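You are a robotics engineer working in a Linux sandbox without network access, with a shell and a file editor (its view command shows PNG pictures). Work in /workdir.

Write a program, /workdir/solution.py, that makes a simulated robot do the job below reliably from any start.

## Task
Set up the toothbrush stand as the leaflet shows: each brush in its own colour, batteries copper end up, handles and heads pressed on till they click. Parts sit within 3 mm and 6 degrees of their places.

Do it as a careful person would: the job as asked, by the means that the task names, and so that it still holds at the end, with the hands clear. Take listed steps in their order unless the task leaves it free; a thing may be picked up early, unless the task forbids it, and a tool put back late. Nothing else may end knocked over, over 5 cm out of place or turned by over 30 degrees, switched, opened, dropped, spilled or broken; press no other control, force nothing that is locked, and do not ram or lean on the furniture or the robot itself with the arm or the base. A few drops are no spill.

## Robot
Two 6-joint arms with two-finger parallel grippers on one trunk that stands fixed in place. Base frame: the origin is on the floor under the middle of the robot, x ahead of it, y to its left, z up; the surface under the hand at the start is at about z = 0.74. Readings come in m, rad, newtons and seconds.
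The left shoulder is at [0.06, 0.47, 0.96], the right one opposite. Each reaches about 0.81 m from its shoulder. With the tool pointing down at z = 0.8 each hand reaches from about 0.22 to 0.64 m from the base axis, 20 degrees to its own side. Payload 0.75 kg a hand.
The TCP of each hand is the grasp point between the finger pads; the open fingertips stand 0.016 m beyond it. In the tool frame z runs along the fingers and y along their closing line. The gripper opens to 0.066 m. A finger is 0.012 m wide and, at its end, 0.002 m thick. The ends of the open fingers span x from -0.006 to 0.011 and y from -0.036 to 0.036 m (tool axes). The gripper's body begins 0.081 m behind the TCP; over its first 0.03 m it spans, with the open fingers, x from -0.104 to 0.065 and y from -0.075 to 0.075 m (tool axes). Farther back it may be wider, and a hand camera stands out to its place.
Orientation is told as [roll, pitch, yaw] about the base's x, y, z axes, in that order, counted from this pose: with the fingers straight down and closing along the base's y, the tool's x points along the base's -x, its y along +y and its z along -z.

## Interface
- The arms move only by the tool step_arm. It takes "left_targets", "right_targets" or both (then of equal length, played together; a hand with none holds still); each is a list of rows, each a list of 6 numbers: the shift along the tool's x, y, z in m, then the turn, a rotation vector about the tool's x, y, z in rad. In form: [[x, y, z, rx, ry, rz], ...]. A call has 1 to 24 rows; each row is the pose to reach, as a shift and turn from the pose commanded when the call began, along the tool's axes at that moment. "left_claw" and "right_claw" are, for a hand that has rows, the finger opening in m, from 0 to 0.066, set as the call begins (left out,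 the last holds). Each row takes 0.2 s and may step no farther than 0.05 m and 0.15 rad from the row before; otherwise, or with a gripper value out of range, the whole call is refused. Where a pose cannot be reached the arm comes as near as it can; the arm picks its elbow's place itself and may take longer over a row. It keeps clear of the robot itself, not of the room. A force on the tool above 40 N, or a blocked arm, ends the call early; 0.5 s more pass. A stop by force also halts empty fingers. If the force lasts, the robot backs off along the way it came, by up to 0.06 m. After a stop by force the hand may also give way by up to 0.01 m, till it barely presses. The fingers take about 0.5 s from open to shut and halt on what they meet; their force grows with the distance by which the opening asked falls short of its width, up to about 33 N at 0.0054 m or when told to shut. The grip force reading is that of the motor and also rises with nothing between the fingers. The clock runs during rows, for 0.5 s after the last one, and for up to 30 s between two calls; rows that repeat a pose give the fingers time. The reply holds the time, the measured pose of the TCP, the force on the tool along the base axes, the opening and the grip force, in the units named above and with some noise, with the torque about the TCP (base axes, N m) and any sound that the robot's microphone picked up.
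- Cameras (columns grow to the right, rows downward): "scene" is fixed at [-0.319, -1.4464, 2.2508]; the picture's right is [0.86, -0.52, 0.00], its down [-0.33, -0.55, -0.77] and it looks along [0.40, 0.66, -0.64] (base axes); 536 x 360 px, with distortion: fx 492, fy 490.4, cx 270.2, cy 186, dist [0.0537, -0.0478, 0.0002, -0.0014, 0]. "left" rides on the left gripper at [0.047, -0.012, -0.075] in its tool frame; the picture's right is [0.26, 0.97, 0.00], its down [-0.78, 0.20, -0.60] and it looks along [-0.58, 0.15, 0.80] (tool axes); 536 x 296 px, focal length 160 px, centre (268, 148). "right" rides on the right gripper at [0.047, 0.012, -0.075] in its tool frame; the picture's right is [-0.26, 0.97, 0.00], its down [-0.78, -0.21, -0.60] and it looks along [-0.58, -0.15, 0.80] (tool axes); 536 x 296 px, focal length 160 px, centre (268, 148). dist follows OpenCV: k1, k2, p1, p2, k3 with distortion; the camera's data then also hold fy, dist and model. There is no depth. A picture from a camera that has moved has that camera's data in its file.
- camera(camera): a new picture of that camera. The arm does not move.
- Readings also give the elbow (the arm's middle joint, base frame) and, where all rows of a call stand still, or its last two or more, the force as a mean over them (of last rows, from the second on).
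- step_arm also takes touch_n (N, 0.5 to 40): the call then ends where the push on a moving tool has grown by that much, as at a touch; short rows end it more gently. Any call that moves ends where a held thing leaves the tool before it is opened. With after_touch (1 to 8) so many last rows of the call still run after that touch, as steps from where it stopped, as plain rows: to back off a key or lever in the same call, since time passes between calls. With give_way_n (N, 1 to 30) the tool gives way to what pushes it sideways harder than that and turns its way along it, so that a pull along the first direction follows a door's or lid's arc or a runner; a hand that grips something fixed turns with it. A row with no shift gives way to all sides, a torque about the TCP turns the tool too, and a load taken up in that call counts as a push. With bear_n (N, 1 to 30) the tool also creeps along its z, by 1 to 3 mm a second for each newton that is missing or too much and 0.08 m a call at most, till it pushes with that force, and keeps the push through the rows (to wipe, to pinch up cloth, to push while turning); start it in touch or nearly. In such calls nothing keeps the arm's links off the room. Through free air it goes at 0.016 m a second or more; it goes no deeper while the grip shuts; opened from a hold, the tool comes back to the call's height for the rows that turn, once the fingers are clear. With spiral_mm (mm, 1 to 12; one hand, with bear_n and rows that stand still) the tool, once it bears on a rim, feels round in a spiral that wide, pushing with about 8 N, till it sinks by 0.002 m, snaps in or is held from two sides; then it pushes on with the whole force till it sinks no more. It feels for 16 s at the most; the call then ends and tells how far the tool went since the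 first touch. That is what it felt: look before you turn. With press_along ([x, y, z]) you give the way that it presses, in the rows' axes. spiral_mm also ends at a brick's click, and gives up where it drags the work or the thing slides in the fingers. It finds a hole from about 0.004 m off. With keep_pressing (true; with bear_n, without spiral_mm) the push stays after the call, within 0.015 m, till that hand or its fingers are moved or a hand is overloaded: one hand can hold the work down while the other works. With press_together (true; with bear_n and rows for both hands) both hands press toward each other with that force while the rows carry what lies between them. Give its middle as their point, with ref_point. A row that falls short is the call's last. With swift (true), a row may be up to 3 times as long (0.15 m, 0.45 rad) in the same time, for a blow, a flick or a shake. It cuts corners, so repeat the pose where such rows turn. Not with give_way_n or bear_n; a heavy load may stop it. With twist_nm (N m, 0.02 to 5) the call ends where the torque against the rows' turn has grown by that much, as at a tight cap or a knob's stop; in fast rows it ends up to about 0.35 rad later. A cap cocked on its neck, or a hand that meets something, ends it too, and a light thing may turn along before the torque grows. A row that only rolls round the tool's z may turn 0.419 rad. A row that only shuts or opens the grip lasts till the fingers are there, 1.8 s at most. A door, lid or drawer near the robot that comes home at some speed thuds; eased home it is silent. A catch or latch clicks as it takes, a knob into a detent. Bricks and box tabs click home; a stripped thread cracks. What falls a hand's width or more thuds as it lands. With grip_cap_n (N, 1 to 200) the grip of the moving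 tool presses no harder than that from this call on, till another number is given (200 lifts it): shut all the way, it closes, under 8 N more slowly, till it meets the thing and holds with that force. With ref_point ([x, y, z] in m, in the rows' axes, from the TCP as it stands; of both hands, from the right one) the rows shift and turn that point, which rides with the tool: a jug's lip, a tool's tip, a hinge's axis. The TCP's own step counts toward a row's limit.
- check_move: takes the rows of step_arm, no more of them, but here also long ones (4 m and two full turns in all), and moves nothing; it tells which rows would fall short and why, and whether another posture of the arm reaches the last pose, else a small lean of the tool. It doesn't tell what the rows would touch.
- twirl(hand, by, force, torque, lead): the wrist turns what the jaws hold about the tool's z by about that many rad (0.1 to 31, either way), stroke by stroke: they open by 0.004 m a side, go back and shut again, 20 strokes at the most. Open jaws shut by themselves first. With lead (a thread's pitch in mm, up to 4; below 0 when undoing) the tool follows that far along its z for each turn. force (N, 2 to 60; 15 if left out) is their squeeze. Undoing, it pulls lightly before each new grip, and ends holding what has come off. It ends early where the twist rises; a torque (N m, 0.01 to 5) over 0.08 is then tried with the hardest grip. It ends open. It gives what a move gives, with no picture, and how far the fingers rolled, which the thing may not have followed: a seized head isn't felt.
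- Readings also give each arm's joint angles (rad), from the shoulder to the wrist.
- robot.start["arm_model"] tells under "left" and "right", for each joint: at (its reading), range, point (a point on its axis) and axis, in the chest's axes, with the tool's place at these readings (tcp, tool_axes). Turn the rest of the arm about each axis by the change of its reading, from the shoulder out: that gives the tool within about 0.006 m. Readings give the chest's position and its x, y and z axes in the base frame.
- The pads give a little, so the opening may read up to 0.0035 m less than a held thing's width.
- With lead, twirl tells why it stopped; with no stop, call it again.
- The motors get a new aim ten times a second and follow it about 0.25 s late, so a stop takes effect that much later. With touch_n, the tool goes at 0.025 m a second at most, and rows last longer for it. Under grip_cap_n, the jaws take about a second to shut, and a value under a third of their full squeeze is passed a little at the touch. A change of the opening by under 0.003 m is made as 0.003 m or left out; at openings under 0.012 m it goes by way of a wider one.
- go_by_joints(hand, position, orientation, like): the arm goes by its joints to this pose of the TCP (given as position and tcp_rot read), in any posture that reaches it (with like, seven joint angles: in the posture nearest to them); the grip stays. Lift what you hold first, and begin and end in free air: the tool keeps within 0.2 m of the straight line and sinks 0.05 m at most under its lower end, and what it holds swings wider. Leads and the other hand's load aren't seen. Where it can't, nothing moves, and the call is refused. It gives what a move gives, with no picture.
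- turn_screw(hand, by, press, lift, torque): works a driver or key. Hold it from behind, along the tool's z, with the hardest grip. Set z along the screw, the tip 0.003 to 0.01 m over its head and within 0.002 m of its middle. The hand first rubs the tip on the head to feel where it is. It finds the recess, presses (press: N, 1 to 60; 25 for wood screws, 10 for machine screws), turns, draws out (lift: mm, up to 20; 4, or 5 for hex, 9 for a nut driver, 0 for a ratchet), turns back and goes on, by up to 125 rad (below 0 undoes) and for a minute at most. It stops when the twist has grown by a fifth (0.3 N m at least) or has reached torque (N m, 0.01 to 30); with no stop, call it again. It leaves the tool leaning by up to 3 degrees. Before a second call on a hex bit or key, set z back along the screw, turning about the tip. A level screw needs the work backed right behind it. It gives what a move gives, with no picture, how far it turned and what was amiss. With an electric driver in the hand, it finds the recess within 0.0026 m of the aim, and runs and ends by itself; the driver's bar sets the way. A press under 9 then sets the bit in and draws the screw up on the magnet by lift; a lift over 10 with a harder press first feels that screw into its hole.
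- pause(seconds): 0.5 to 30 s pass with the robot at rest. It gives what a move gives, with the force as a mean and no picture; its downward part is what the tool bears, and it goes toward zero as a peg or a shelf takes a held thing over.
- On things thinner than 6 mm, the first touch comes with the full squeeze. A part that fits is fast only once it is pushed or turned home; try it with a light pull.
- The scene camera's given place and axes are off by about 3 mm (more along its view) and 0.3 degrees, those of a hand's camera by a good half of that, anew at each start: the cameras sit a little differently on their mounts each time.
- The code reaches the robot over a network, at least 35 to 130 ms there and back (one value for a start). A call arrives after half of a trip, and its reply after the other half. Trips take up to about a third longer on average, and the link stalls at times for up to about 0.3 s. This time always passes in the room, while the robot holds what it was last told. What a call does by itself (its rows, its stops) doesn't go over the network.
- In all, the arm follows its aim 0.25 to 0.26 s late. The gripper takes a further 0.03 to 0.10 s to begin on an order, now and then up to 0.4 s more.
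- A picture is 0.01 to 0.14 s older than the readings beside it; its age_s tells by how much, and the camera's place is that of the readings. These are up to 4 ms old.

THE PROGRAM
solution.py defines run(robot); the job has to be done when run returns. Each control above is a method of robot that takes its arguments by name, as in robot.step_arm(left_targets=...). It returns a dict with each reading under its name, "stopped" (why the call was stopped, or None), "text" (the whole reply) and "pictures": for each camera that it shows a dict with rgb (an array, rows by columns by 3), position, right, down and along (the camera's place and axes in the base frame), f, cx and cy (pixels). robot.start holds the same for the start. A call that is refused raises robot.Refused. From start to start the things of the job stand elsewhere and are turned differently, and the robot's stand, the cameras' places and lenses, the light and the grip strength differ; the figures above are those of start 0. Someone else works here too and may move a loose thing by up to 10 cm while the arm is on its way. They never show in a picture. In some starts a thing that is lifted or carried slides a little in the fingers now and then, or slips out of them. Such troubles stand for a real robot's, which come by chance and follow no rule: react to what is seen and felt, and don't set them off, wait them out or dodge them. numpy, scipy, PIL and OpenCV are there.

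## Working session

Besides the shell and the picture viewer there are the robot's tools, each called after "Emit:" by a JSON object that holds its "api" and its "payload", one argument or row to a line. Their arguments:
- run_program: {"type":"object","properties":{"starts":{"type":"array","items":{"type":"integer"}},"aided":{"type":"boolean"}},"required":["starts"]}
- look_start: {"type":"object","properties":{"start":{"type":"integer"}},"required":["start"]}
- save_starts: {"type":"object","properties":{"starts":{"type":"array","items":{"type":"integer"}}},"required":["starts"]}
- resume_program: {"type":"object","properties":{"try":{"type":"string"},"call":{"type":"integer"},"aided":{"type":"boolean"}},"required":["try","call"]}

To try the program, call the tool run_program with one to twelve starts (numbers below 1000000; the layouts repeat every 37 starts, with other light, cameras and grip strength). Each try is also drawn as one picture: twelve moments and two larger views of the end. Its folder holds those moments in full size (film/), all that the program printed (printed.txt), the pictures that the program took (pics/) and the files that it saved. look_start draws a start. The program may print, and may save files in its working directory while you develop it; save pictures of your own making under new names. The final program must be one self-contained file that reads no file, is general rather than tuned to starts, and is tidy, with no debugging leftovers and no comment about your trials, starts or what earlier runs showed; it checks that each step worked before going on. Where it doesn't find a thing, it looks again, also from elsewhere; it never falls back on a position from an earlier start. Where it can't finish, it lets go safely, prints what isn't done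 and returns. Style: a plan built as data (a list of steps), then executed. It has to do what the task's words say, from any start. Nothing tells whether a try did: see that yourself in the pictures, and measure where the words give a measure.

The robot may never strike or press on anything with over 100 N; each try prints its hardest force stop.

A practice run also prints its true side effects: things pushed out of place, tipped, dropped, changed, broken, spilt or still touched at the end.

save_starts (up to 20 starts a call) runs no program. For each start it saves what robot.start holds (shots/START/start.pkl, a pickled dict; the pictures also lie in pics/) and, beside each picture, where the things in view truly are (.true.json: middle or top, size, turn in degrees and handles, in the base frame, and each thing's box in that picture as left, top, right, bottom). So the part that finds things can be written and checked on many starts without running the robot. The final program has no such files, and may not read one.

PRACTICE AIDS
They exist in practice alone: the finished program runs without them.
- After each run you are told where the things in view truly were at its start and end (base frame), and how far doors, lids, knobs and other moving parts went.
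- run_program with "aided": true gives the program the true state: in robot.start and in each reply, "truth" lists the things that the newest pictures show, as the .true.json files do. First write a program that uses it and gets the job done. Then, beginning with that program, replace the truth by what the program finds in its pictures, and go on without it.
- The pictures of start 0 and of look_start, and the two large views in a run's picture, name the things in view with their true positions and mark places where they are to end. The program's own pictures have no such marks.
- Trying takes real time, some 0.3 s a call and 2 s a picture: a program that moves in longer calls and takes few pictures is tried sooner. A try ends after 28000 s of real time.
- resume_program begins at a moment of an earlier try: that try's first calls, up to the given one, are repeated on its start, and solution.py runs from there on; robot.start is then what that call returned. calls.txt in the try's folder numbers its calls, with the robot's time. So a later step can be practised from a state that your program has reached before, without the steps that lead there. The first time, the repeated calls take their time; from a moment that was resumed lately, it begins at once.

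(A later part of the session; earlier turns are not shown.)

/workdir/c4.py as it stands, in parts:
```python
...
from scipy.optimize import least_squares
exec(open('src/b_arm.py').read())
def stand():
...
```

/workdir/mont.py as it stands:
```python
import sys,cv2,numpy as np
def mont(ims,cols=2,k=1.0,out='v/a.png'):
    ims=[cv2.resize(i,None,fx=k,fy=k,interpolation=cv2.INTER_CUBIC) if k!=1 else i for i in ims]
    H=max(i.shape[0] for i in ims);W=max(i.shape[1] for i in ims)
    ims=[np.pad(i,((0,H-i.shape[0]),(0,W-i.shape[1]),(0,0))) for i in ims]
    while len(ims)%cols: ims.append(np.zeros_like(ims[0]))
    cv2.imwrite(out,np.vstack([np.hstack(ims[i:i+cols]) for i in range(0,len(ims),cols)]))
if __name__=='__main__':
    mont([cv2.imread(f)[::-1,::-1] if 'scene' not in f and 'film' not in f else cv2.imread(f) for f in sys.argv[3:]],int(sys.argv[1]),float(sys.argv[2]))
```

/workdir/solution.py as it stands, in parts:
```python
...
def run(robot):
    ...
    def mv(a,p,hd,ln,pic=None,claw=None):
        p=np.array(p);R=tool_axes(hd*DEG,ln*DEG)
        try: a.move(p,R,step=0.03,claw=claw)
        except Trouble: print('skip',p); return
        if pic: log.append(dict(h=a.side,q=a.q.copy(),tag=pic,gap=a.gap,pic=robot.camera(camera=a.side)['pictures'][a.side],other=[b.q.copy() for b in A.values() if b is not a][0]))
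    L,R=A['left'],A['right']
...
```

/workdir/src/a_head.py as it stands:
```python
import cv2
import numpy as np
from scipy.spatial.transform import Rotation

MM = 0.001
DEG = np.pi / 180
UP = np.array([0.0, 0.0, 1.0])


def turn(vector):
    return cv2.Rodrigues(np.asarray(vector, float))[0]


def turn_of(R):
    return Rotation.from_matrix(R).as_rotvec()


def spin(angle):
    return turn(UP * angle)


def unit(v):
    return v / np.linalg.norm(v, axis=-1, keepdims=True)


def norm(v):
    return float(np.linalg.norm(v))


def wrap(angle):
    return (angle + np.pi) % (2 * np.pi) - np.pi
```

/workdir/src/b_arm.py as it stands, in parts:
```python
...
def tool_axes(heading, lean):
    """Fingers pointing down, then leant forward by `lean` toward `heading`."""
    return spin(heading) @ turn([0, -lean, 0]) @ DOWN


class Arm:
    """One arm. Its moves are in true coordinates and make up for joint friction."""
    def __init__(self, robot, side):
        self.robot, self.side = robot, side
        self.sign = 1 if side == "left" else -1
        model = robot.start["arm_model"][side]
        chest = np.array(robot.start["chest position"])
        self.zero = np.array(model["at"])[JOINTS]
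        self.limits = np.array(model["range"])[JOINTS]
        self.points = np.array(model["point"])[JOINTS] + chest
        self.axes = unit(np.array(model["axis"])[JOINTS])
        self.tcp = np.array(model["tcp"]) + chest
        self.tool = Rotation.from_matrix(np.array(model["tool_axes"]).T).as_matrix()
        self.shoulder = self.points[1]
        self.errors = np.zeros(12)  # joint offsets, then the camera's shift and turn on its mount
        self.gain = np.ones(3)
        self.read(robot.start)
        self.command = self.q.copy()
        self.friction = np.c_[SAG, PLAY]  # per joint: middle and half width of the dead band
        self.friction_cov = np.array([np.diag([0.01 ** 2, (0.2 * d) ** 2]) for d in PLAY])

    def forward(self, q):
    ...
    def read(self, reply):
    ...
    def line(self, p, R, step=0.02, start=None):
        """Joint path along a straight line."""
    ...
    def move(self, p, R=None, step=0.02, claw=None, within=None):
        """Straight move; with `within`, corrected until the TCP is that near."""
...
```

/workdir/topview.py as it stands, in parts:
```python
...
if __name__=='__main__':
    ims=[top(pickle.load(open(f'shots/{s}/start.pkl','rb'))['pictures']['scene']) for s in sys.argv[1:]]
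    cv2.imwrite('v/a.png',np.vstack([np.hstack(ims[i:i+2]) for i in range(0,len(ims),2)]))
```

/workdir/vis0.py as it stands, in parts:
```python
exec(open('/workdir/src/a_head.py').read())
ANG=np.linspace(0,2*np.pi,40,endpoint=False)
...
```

View /workdir/v/a.png

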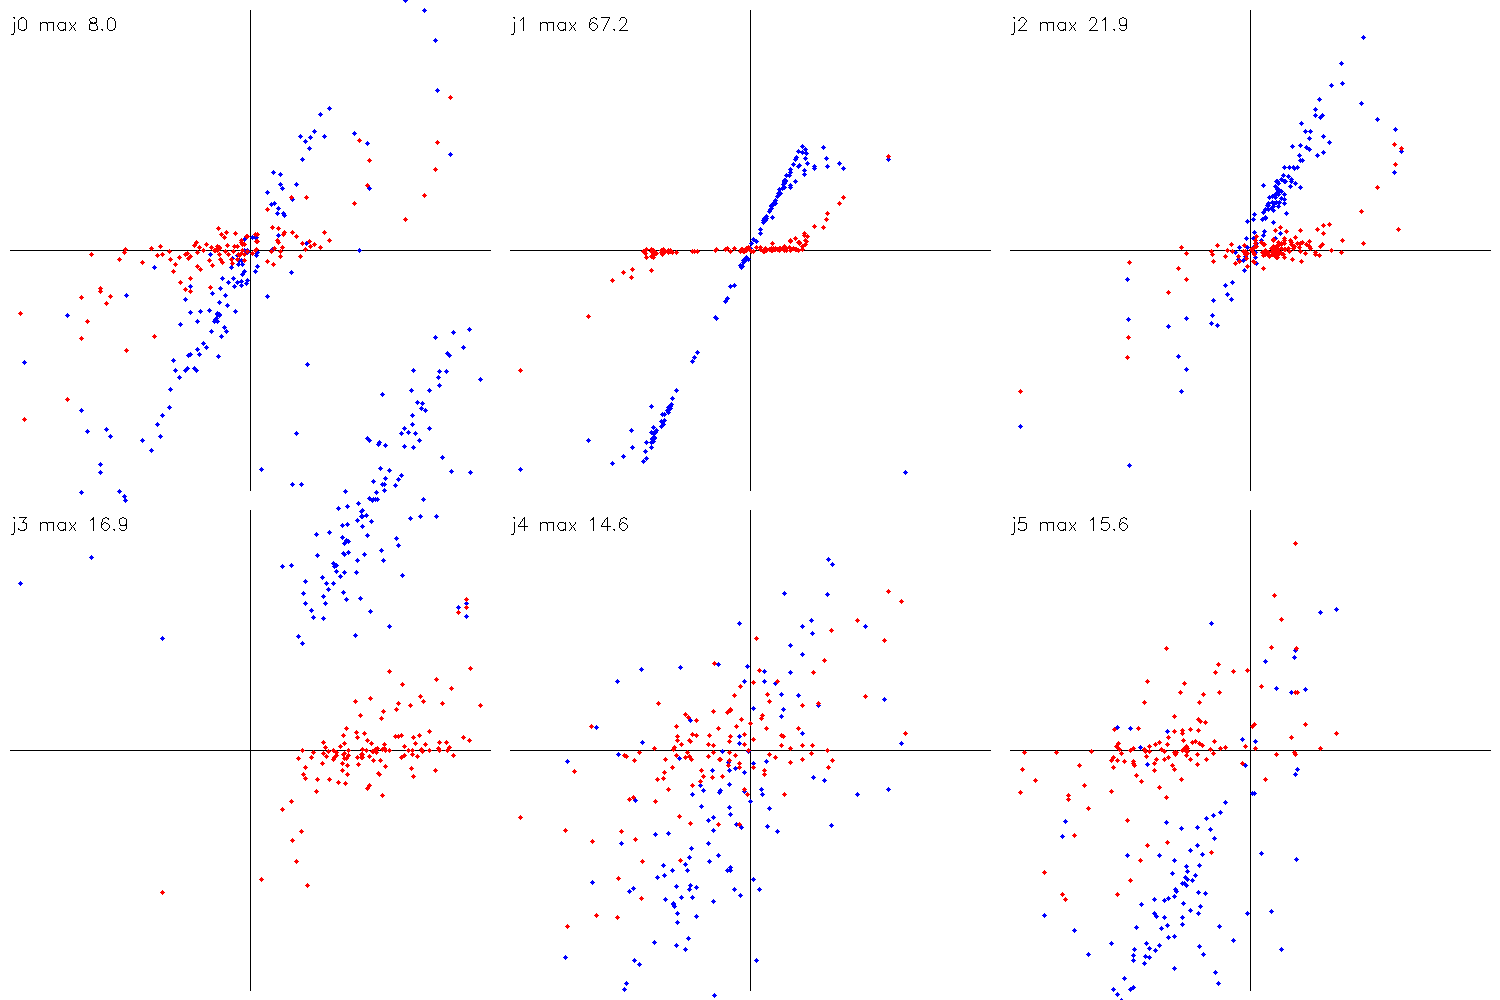

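```bash
cd /workdir && cat > d1.py <<'EOF'
import pickle,numpy as np,cv2
st,log,D=pickle.load(open('runs/010_start0/log.pkl','rb'))
C=np.array([d[0] for d in D])*1e3; Q=np.array([d[1] for d in D])*1e3; T=np.array([d[2] for d in D])
im=np.full((1080,1500,3),255,np.uint8)
for j in range(6):
    oy=90+180*j; m=C[:,j].mean(); s=85/np.abs(C[:,j]-m).max()
    for A,c in ((C,(255,0,0)),(Q-(Q-C).mean(0),(0,0,255))):
        cv2.polylines(im,[np.c_[np.arange(130)*11.4+5,oy-(A[:,j]-m)*s].astype('i4')],False,c,1,cv2.LINE_AA)
    cv2.putText(im,'j%d %.0f'%(j,85/s),(0,oy-70),0,.6,(0,0,0))
cv2.imwrite('v/a.png',im)
EOF
python3 d1.py; sed -n 95,100p runs/010_start0/calls.txt | cut -c1-300
```

```text
95 137.8 s step_arm
96 138.8 s step_arm
97 139.8 s step_arm
98 140.7 s step_arm
99 141.7 s step_arm
100 142.7 s step_arm
```

View /workdir/v/a.png

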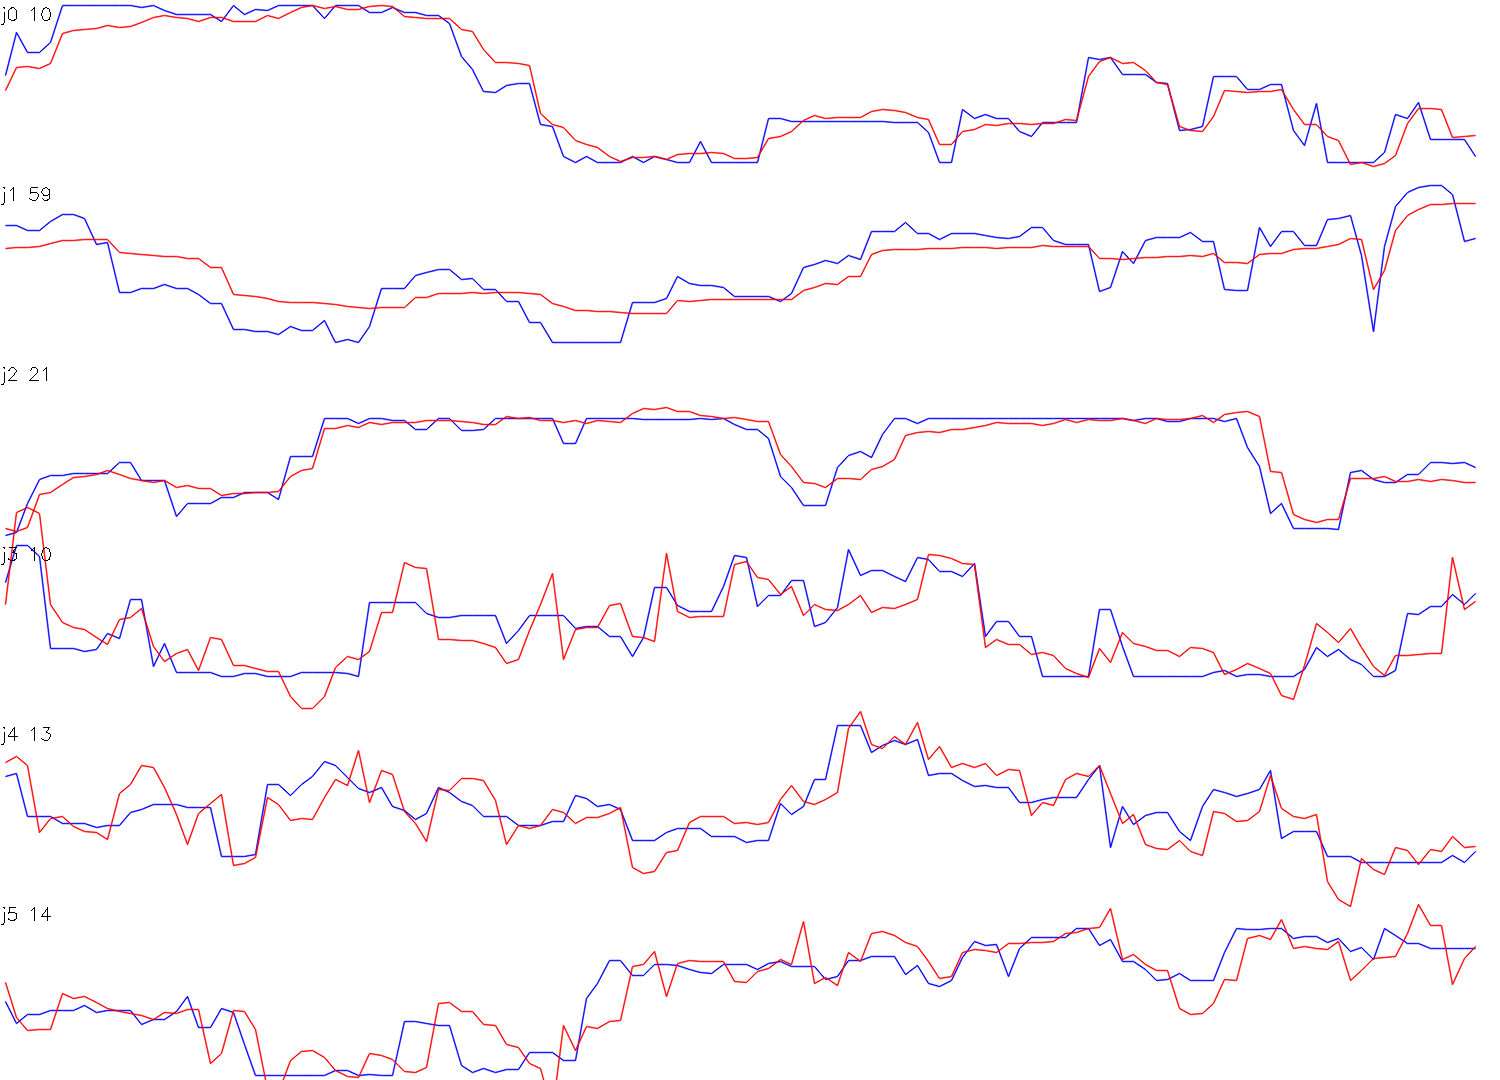

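```bash
cd /workdir && cat > d2.py <<'EOF'
import pickle,numpy as np,cv2,types
exec(open('src/a_head.py').read()); exec(open('src/b_arm.py').read())
ims=[]
for h in ('left','right'):
    acc=[]
    for s in range(37):
        st=pickle.load(open(f'shots/{s}/start.pkl','rb')); acc.append(st['pictures'][h]['rgb'].astype('f4').mean(2))
        if s==0:
            a=Arm(types.SimpleNamespace(start=st),h); p,R,_=a.forward(a.q); pic=st['pictures'][h]
            C=R.T@np.array([pic['right'],pic['down'],pic['along']]).T; c=(pic['position']-p)@R; print(c,a.limits.round(2).tolist())
    m=np.mean(acc,0)
    for y in (-0.033,0.033):
        k=8; x=np.arange(-40,40,1/k)*MM; z=np.arange(-50,30,1/k)*MM
        X=np.stack(np.broadcast_arrays(x[None],y,z[:,None]),-1); d=(X-c)@C; uv=(d[...,:2]/d[...,2:]*pic['f']+[267.5,147.5]).astype('f4')
        im=cv2.cvtColor(np.clip(cv2.remap(m,uv[...,0],uv[...,1],cv2.INTER_CUBIC)*1.8,0,255).astype('u1'),cv2.COLOR_GRAY2BGR)
        for t in range(-40,40,10): cv2.line(im,((t+40)*k,0),((t+40)*k,640),(0,155,155)); cv2.putText(im,str(t),((t+40)*k,12),0,.4,(0,255,255))
        for t in range(-50,30,10): cv2.line(im,(0,(t+50)*k),(640,(t+50)*k),(0,155,155)); cv2.putText(im,str(t),(2,(t+50)*k),0,.4,(0,255,255))
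        ims.append(im)
from mont import mont
mont(ims,2,.8)
EOF
python3 d2.py
cat > x_run.py <<'EOF'
def run(robot):
    A={h:Arm(robot,h) for h in ('left','right')}
    L,R=A['left'],A['right']
    R.move([0.30,-0.36,1.02],tool_axes(0,0),0.03)
    L.move([0.35,0.2,0.95],tool_axes(0,0),0.03)
    a=L
    def chk(p,hd,ln):
        p0,R0,_=a.forward(a.command); Rt=tool_axes(hd*DEG,ln*DEG)
        r=robot.check_move(left_targets=[np.r_[(np.array(p)-p0)@R0,turn_of(R0.T@Rt)].tolist()])
        print(p,hd,ln,r['text'][:230])
    for p,hd,ln in (([.25,0,.8],0,0),([.20,0,.8],0,0),([.15,0,.8],0,0),([.10,0.05,.8],0,0),([.24,0,.77],0,45),([.28,0,.77],0,45),([.24,0.1,.77],-40,45),([.24,-0.06,.9],-20,20),([.22,0.2,.77],0,45)):
        chk(p,hd,ln)
    for p,hd,ln in (([.30,.2,.86],-100,30),([.36,.1,.86],-160,30)):
        try:
            a.move(p,tool_axes(hd*DEG,ln*DEG),0.03); robot.camera(camera='left')
        except Trouble as e: print(e)
    robot.camera(camera='scene')
EOF
cat src/a_head.py src/b_arm.py x_run.py > solution.py
```

```text
[ 0.04672648 -0.01241162 -0.07499135] [[-3.05, 3.05], [-1.82, 1.22], [0.03, 3.11], [-3.05, 3.05], [-1.83, 2.2], [-3.05, 3.05]]
[ 0.04661747  0.01093149 -0.07448764] [[-3.05, 3.05], [-1.82, 1.22], [0.03, 3.11], [-3.05, 3.05], [-1.83, 2.2], [-3.05, 3.05]]
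```

View /workdir/v/a.png

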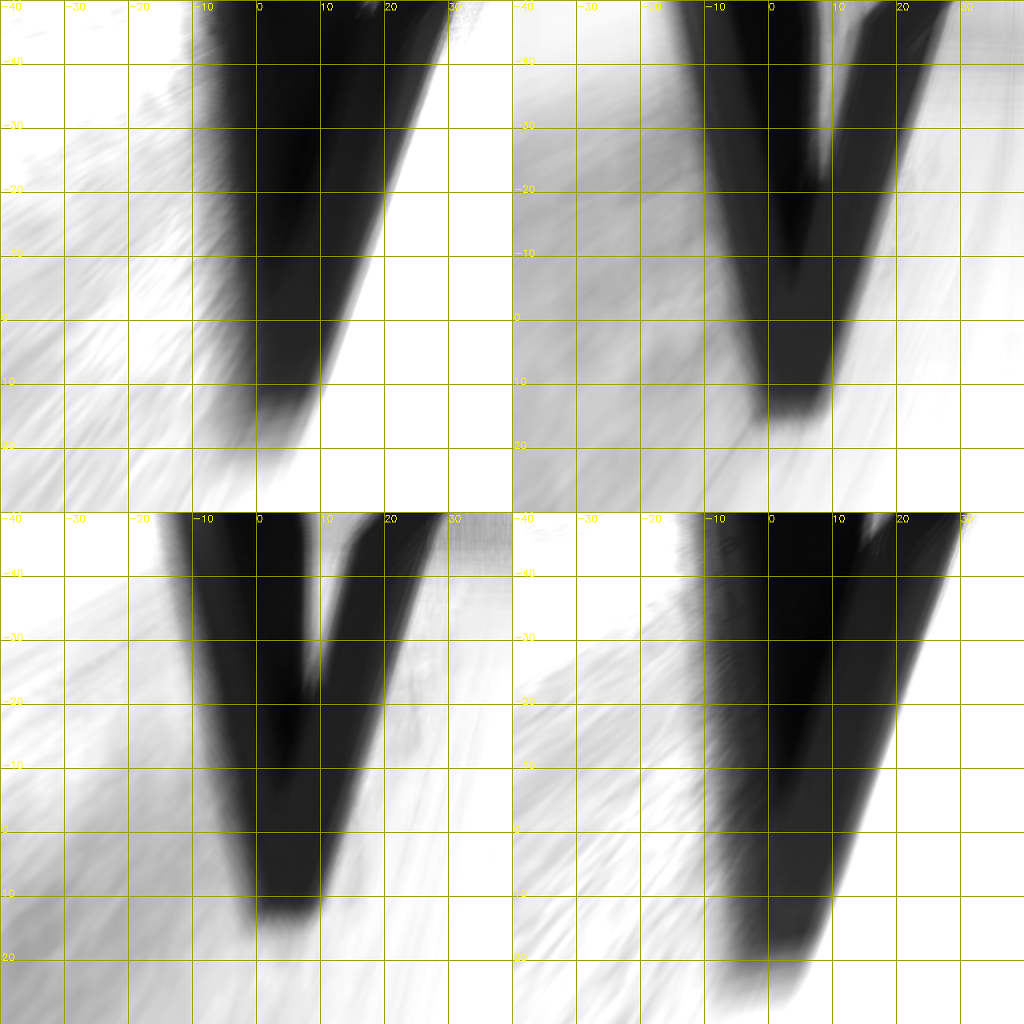

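Emit:
{"api": "run_program", "payload": {
  "starts": [0],
  "aided": true
}}

```text
start 0: the program ran to its end; ended at 15 s after 17 calls; force stops 0; side effects: none; picture: runs/011_start0/film.png
truly, at the start (base frame, m): toothbrush stand middle [0.559, 0.062, 0.755], turned -107.0 degrees; sand timer middle [0.728, 0.313, 0.79], turned -92.0 degrees; mint toothpaste tube middle [0.64, -0.28, 0.81], turned -90.0 degrees; rinsing beaker middle [0.732, 0.428, 0.788], turned -92.0 degrees; battery cup middle [0.619, 0.346, 0.769], turned -92.0 degrees; battery cup middle [0.624, 0.474, 0.769], turned -92.0 degrees; battery cup middle [0.616, 0.282, 0.769], turned -92.0 degrees; toothbrush battery middle [0.529, 0.349, 0.773], turned -92.0 degrees; battery cup middle [0.621, 0.41, 0.769], turned -92.0 degrees; toothbrush battery middle [0.526, 0.285, 0.773], turned -92.0 degrees; brush handle middle [0.535, -0.248, 0.8], turned -90.0 degrees; brush head middle [0.428, -0.376, 0.785], turned -90.0 degrees; brush handle middle [0.535, -0.376, 0.8], turned -90.0 degrees; brush head middle [0.428, -0.312, 0.785], turned -90.0 degrees; brush handle middle [0.535, -0.184, 0.8], turned -90.0 degrees; brush head middle [0.428, -0.248, 0.785], turned -90.0 degrees
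truly, at the end (base frame, m): toothbrush stand middle [0.559, 0.062, 0.755], turned -107.0 degrees; sand timer middle [0.728, 0.313, 0.79], turned -92.0 degrees; mint toothpaste tube middle [0.64, -0.28, 0.81], turned -90.0 degrees; rinsing beaker middle [0.732, 0.428, 0.788], turned -92.0 degrees; battery cup middle [0.619, 0.346, 0.769], turned -92.0 degrees; battery cup middle [0.616, 0.282, 0.769], turned -92.0 degrees; battery cup middle [0.621, 0.41, 0.769], turned -92.0 degrees; brush handle middle [0.535, -0.248, 0.8], turned -90.0 degrees; brush head middle [0.428, -0.376, 0.785], turned -90.0 degrees; brush handle middle [0.535, -0.376, 0.8], turned -90.0 degrees; brush head middle [0.428, -0.312, 0.785], turned -90.0 degrees; brush handle middle [0.535, -0.184, 0.8], turned -90.0 degrees; brush head middle [0.428, -0.248, 0.785], turned -90.0 degrees; brush handle middle [0.535, -0.312, 0.8], turned -90.0 degrees; brush head middle [0.428, -0.184, 0.785], turned -90.0 degrees; brush board middle [0.54, -0.28, 0.752], turned -90.0 degrees
[0.25, 0, 0.8] 0 0 every row is in reach
[0.2, 0, 0.8] 0 0 every row is in reach
[0.15, 0, 0.8] 0 0 left hand would fall short: row 1 (row 1: the arm would meet the robot's body; short by 0.061 m and 0.0 rad; no clear posture reaches the last pose from here)
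[0.1, 0.05, 0.8] 0 0 left hand would fall short: row 1 (row 1: the arm would meet the robot's body; short by 0.108 m and 0.0 rad; no clear posture reaches the last pose from here)
[0.24, 0, 0.77] 0 45 left hand would fall short: row 1 (row 1: the arm would meet the robot's body; short by 0.058 m and 0.175 rad; no clear posture reaches the last pose from here)
[0.28, 0, 0.77] 0 45 every row is in reach
[0.24, 0.1, 0.77] -40 45 left hand would fall short: row 1 (row 1: the arm would meet the robot's body; short by 0.045 m and 0.209 rad; no clear posture reaches the last pose from here)
[0.24, -0.06, 0.9] -20 20 every row is in reach
[0.22, 0.2, 0.77] 0 45 left hand would fall short: row 1 (row 1: the arm would meet the robot's body; short by 0.047 m and 0.175 rad; no clear posture reaches the last pose from here)
```

```bash
cd /workdir && ls runs/011_start0/pics | grep png | tr '\n' ' '; python3 mont.py 2 1.5 $(ls runs/011_start0/pics/0[1-9]*png) $(ls runs/011_start0/film/*png | tail -1)
```

```text
000_left.png 000_right.png 000_scene.png 016_left.png 018_left.png 019_scene.png 
```

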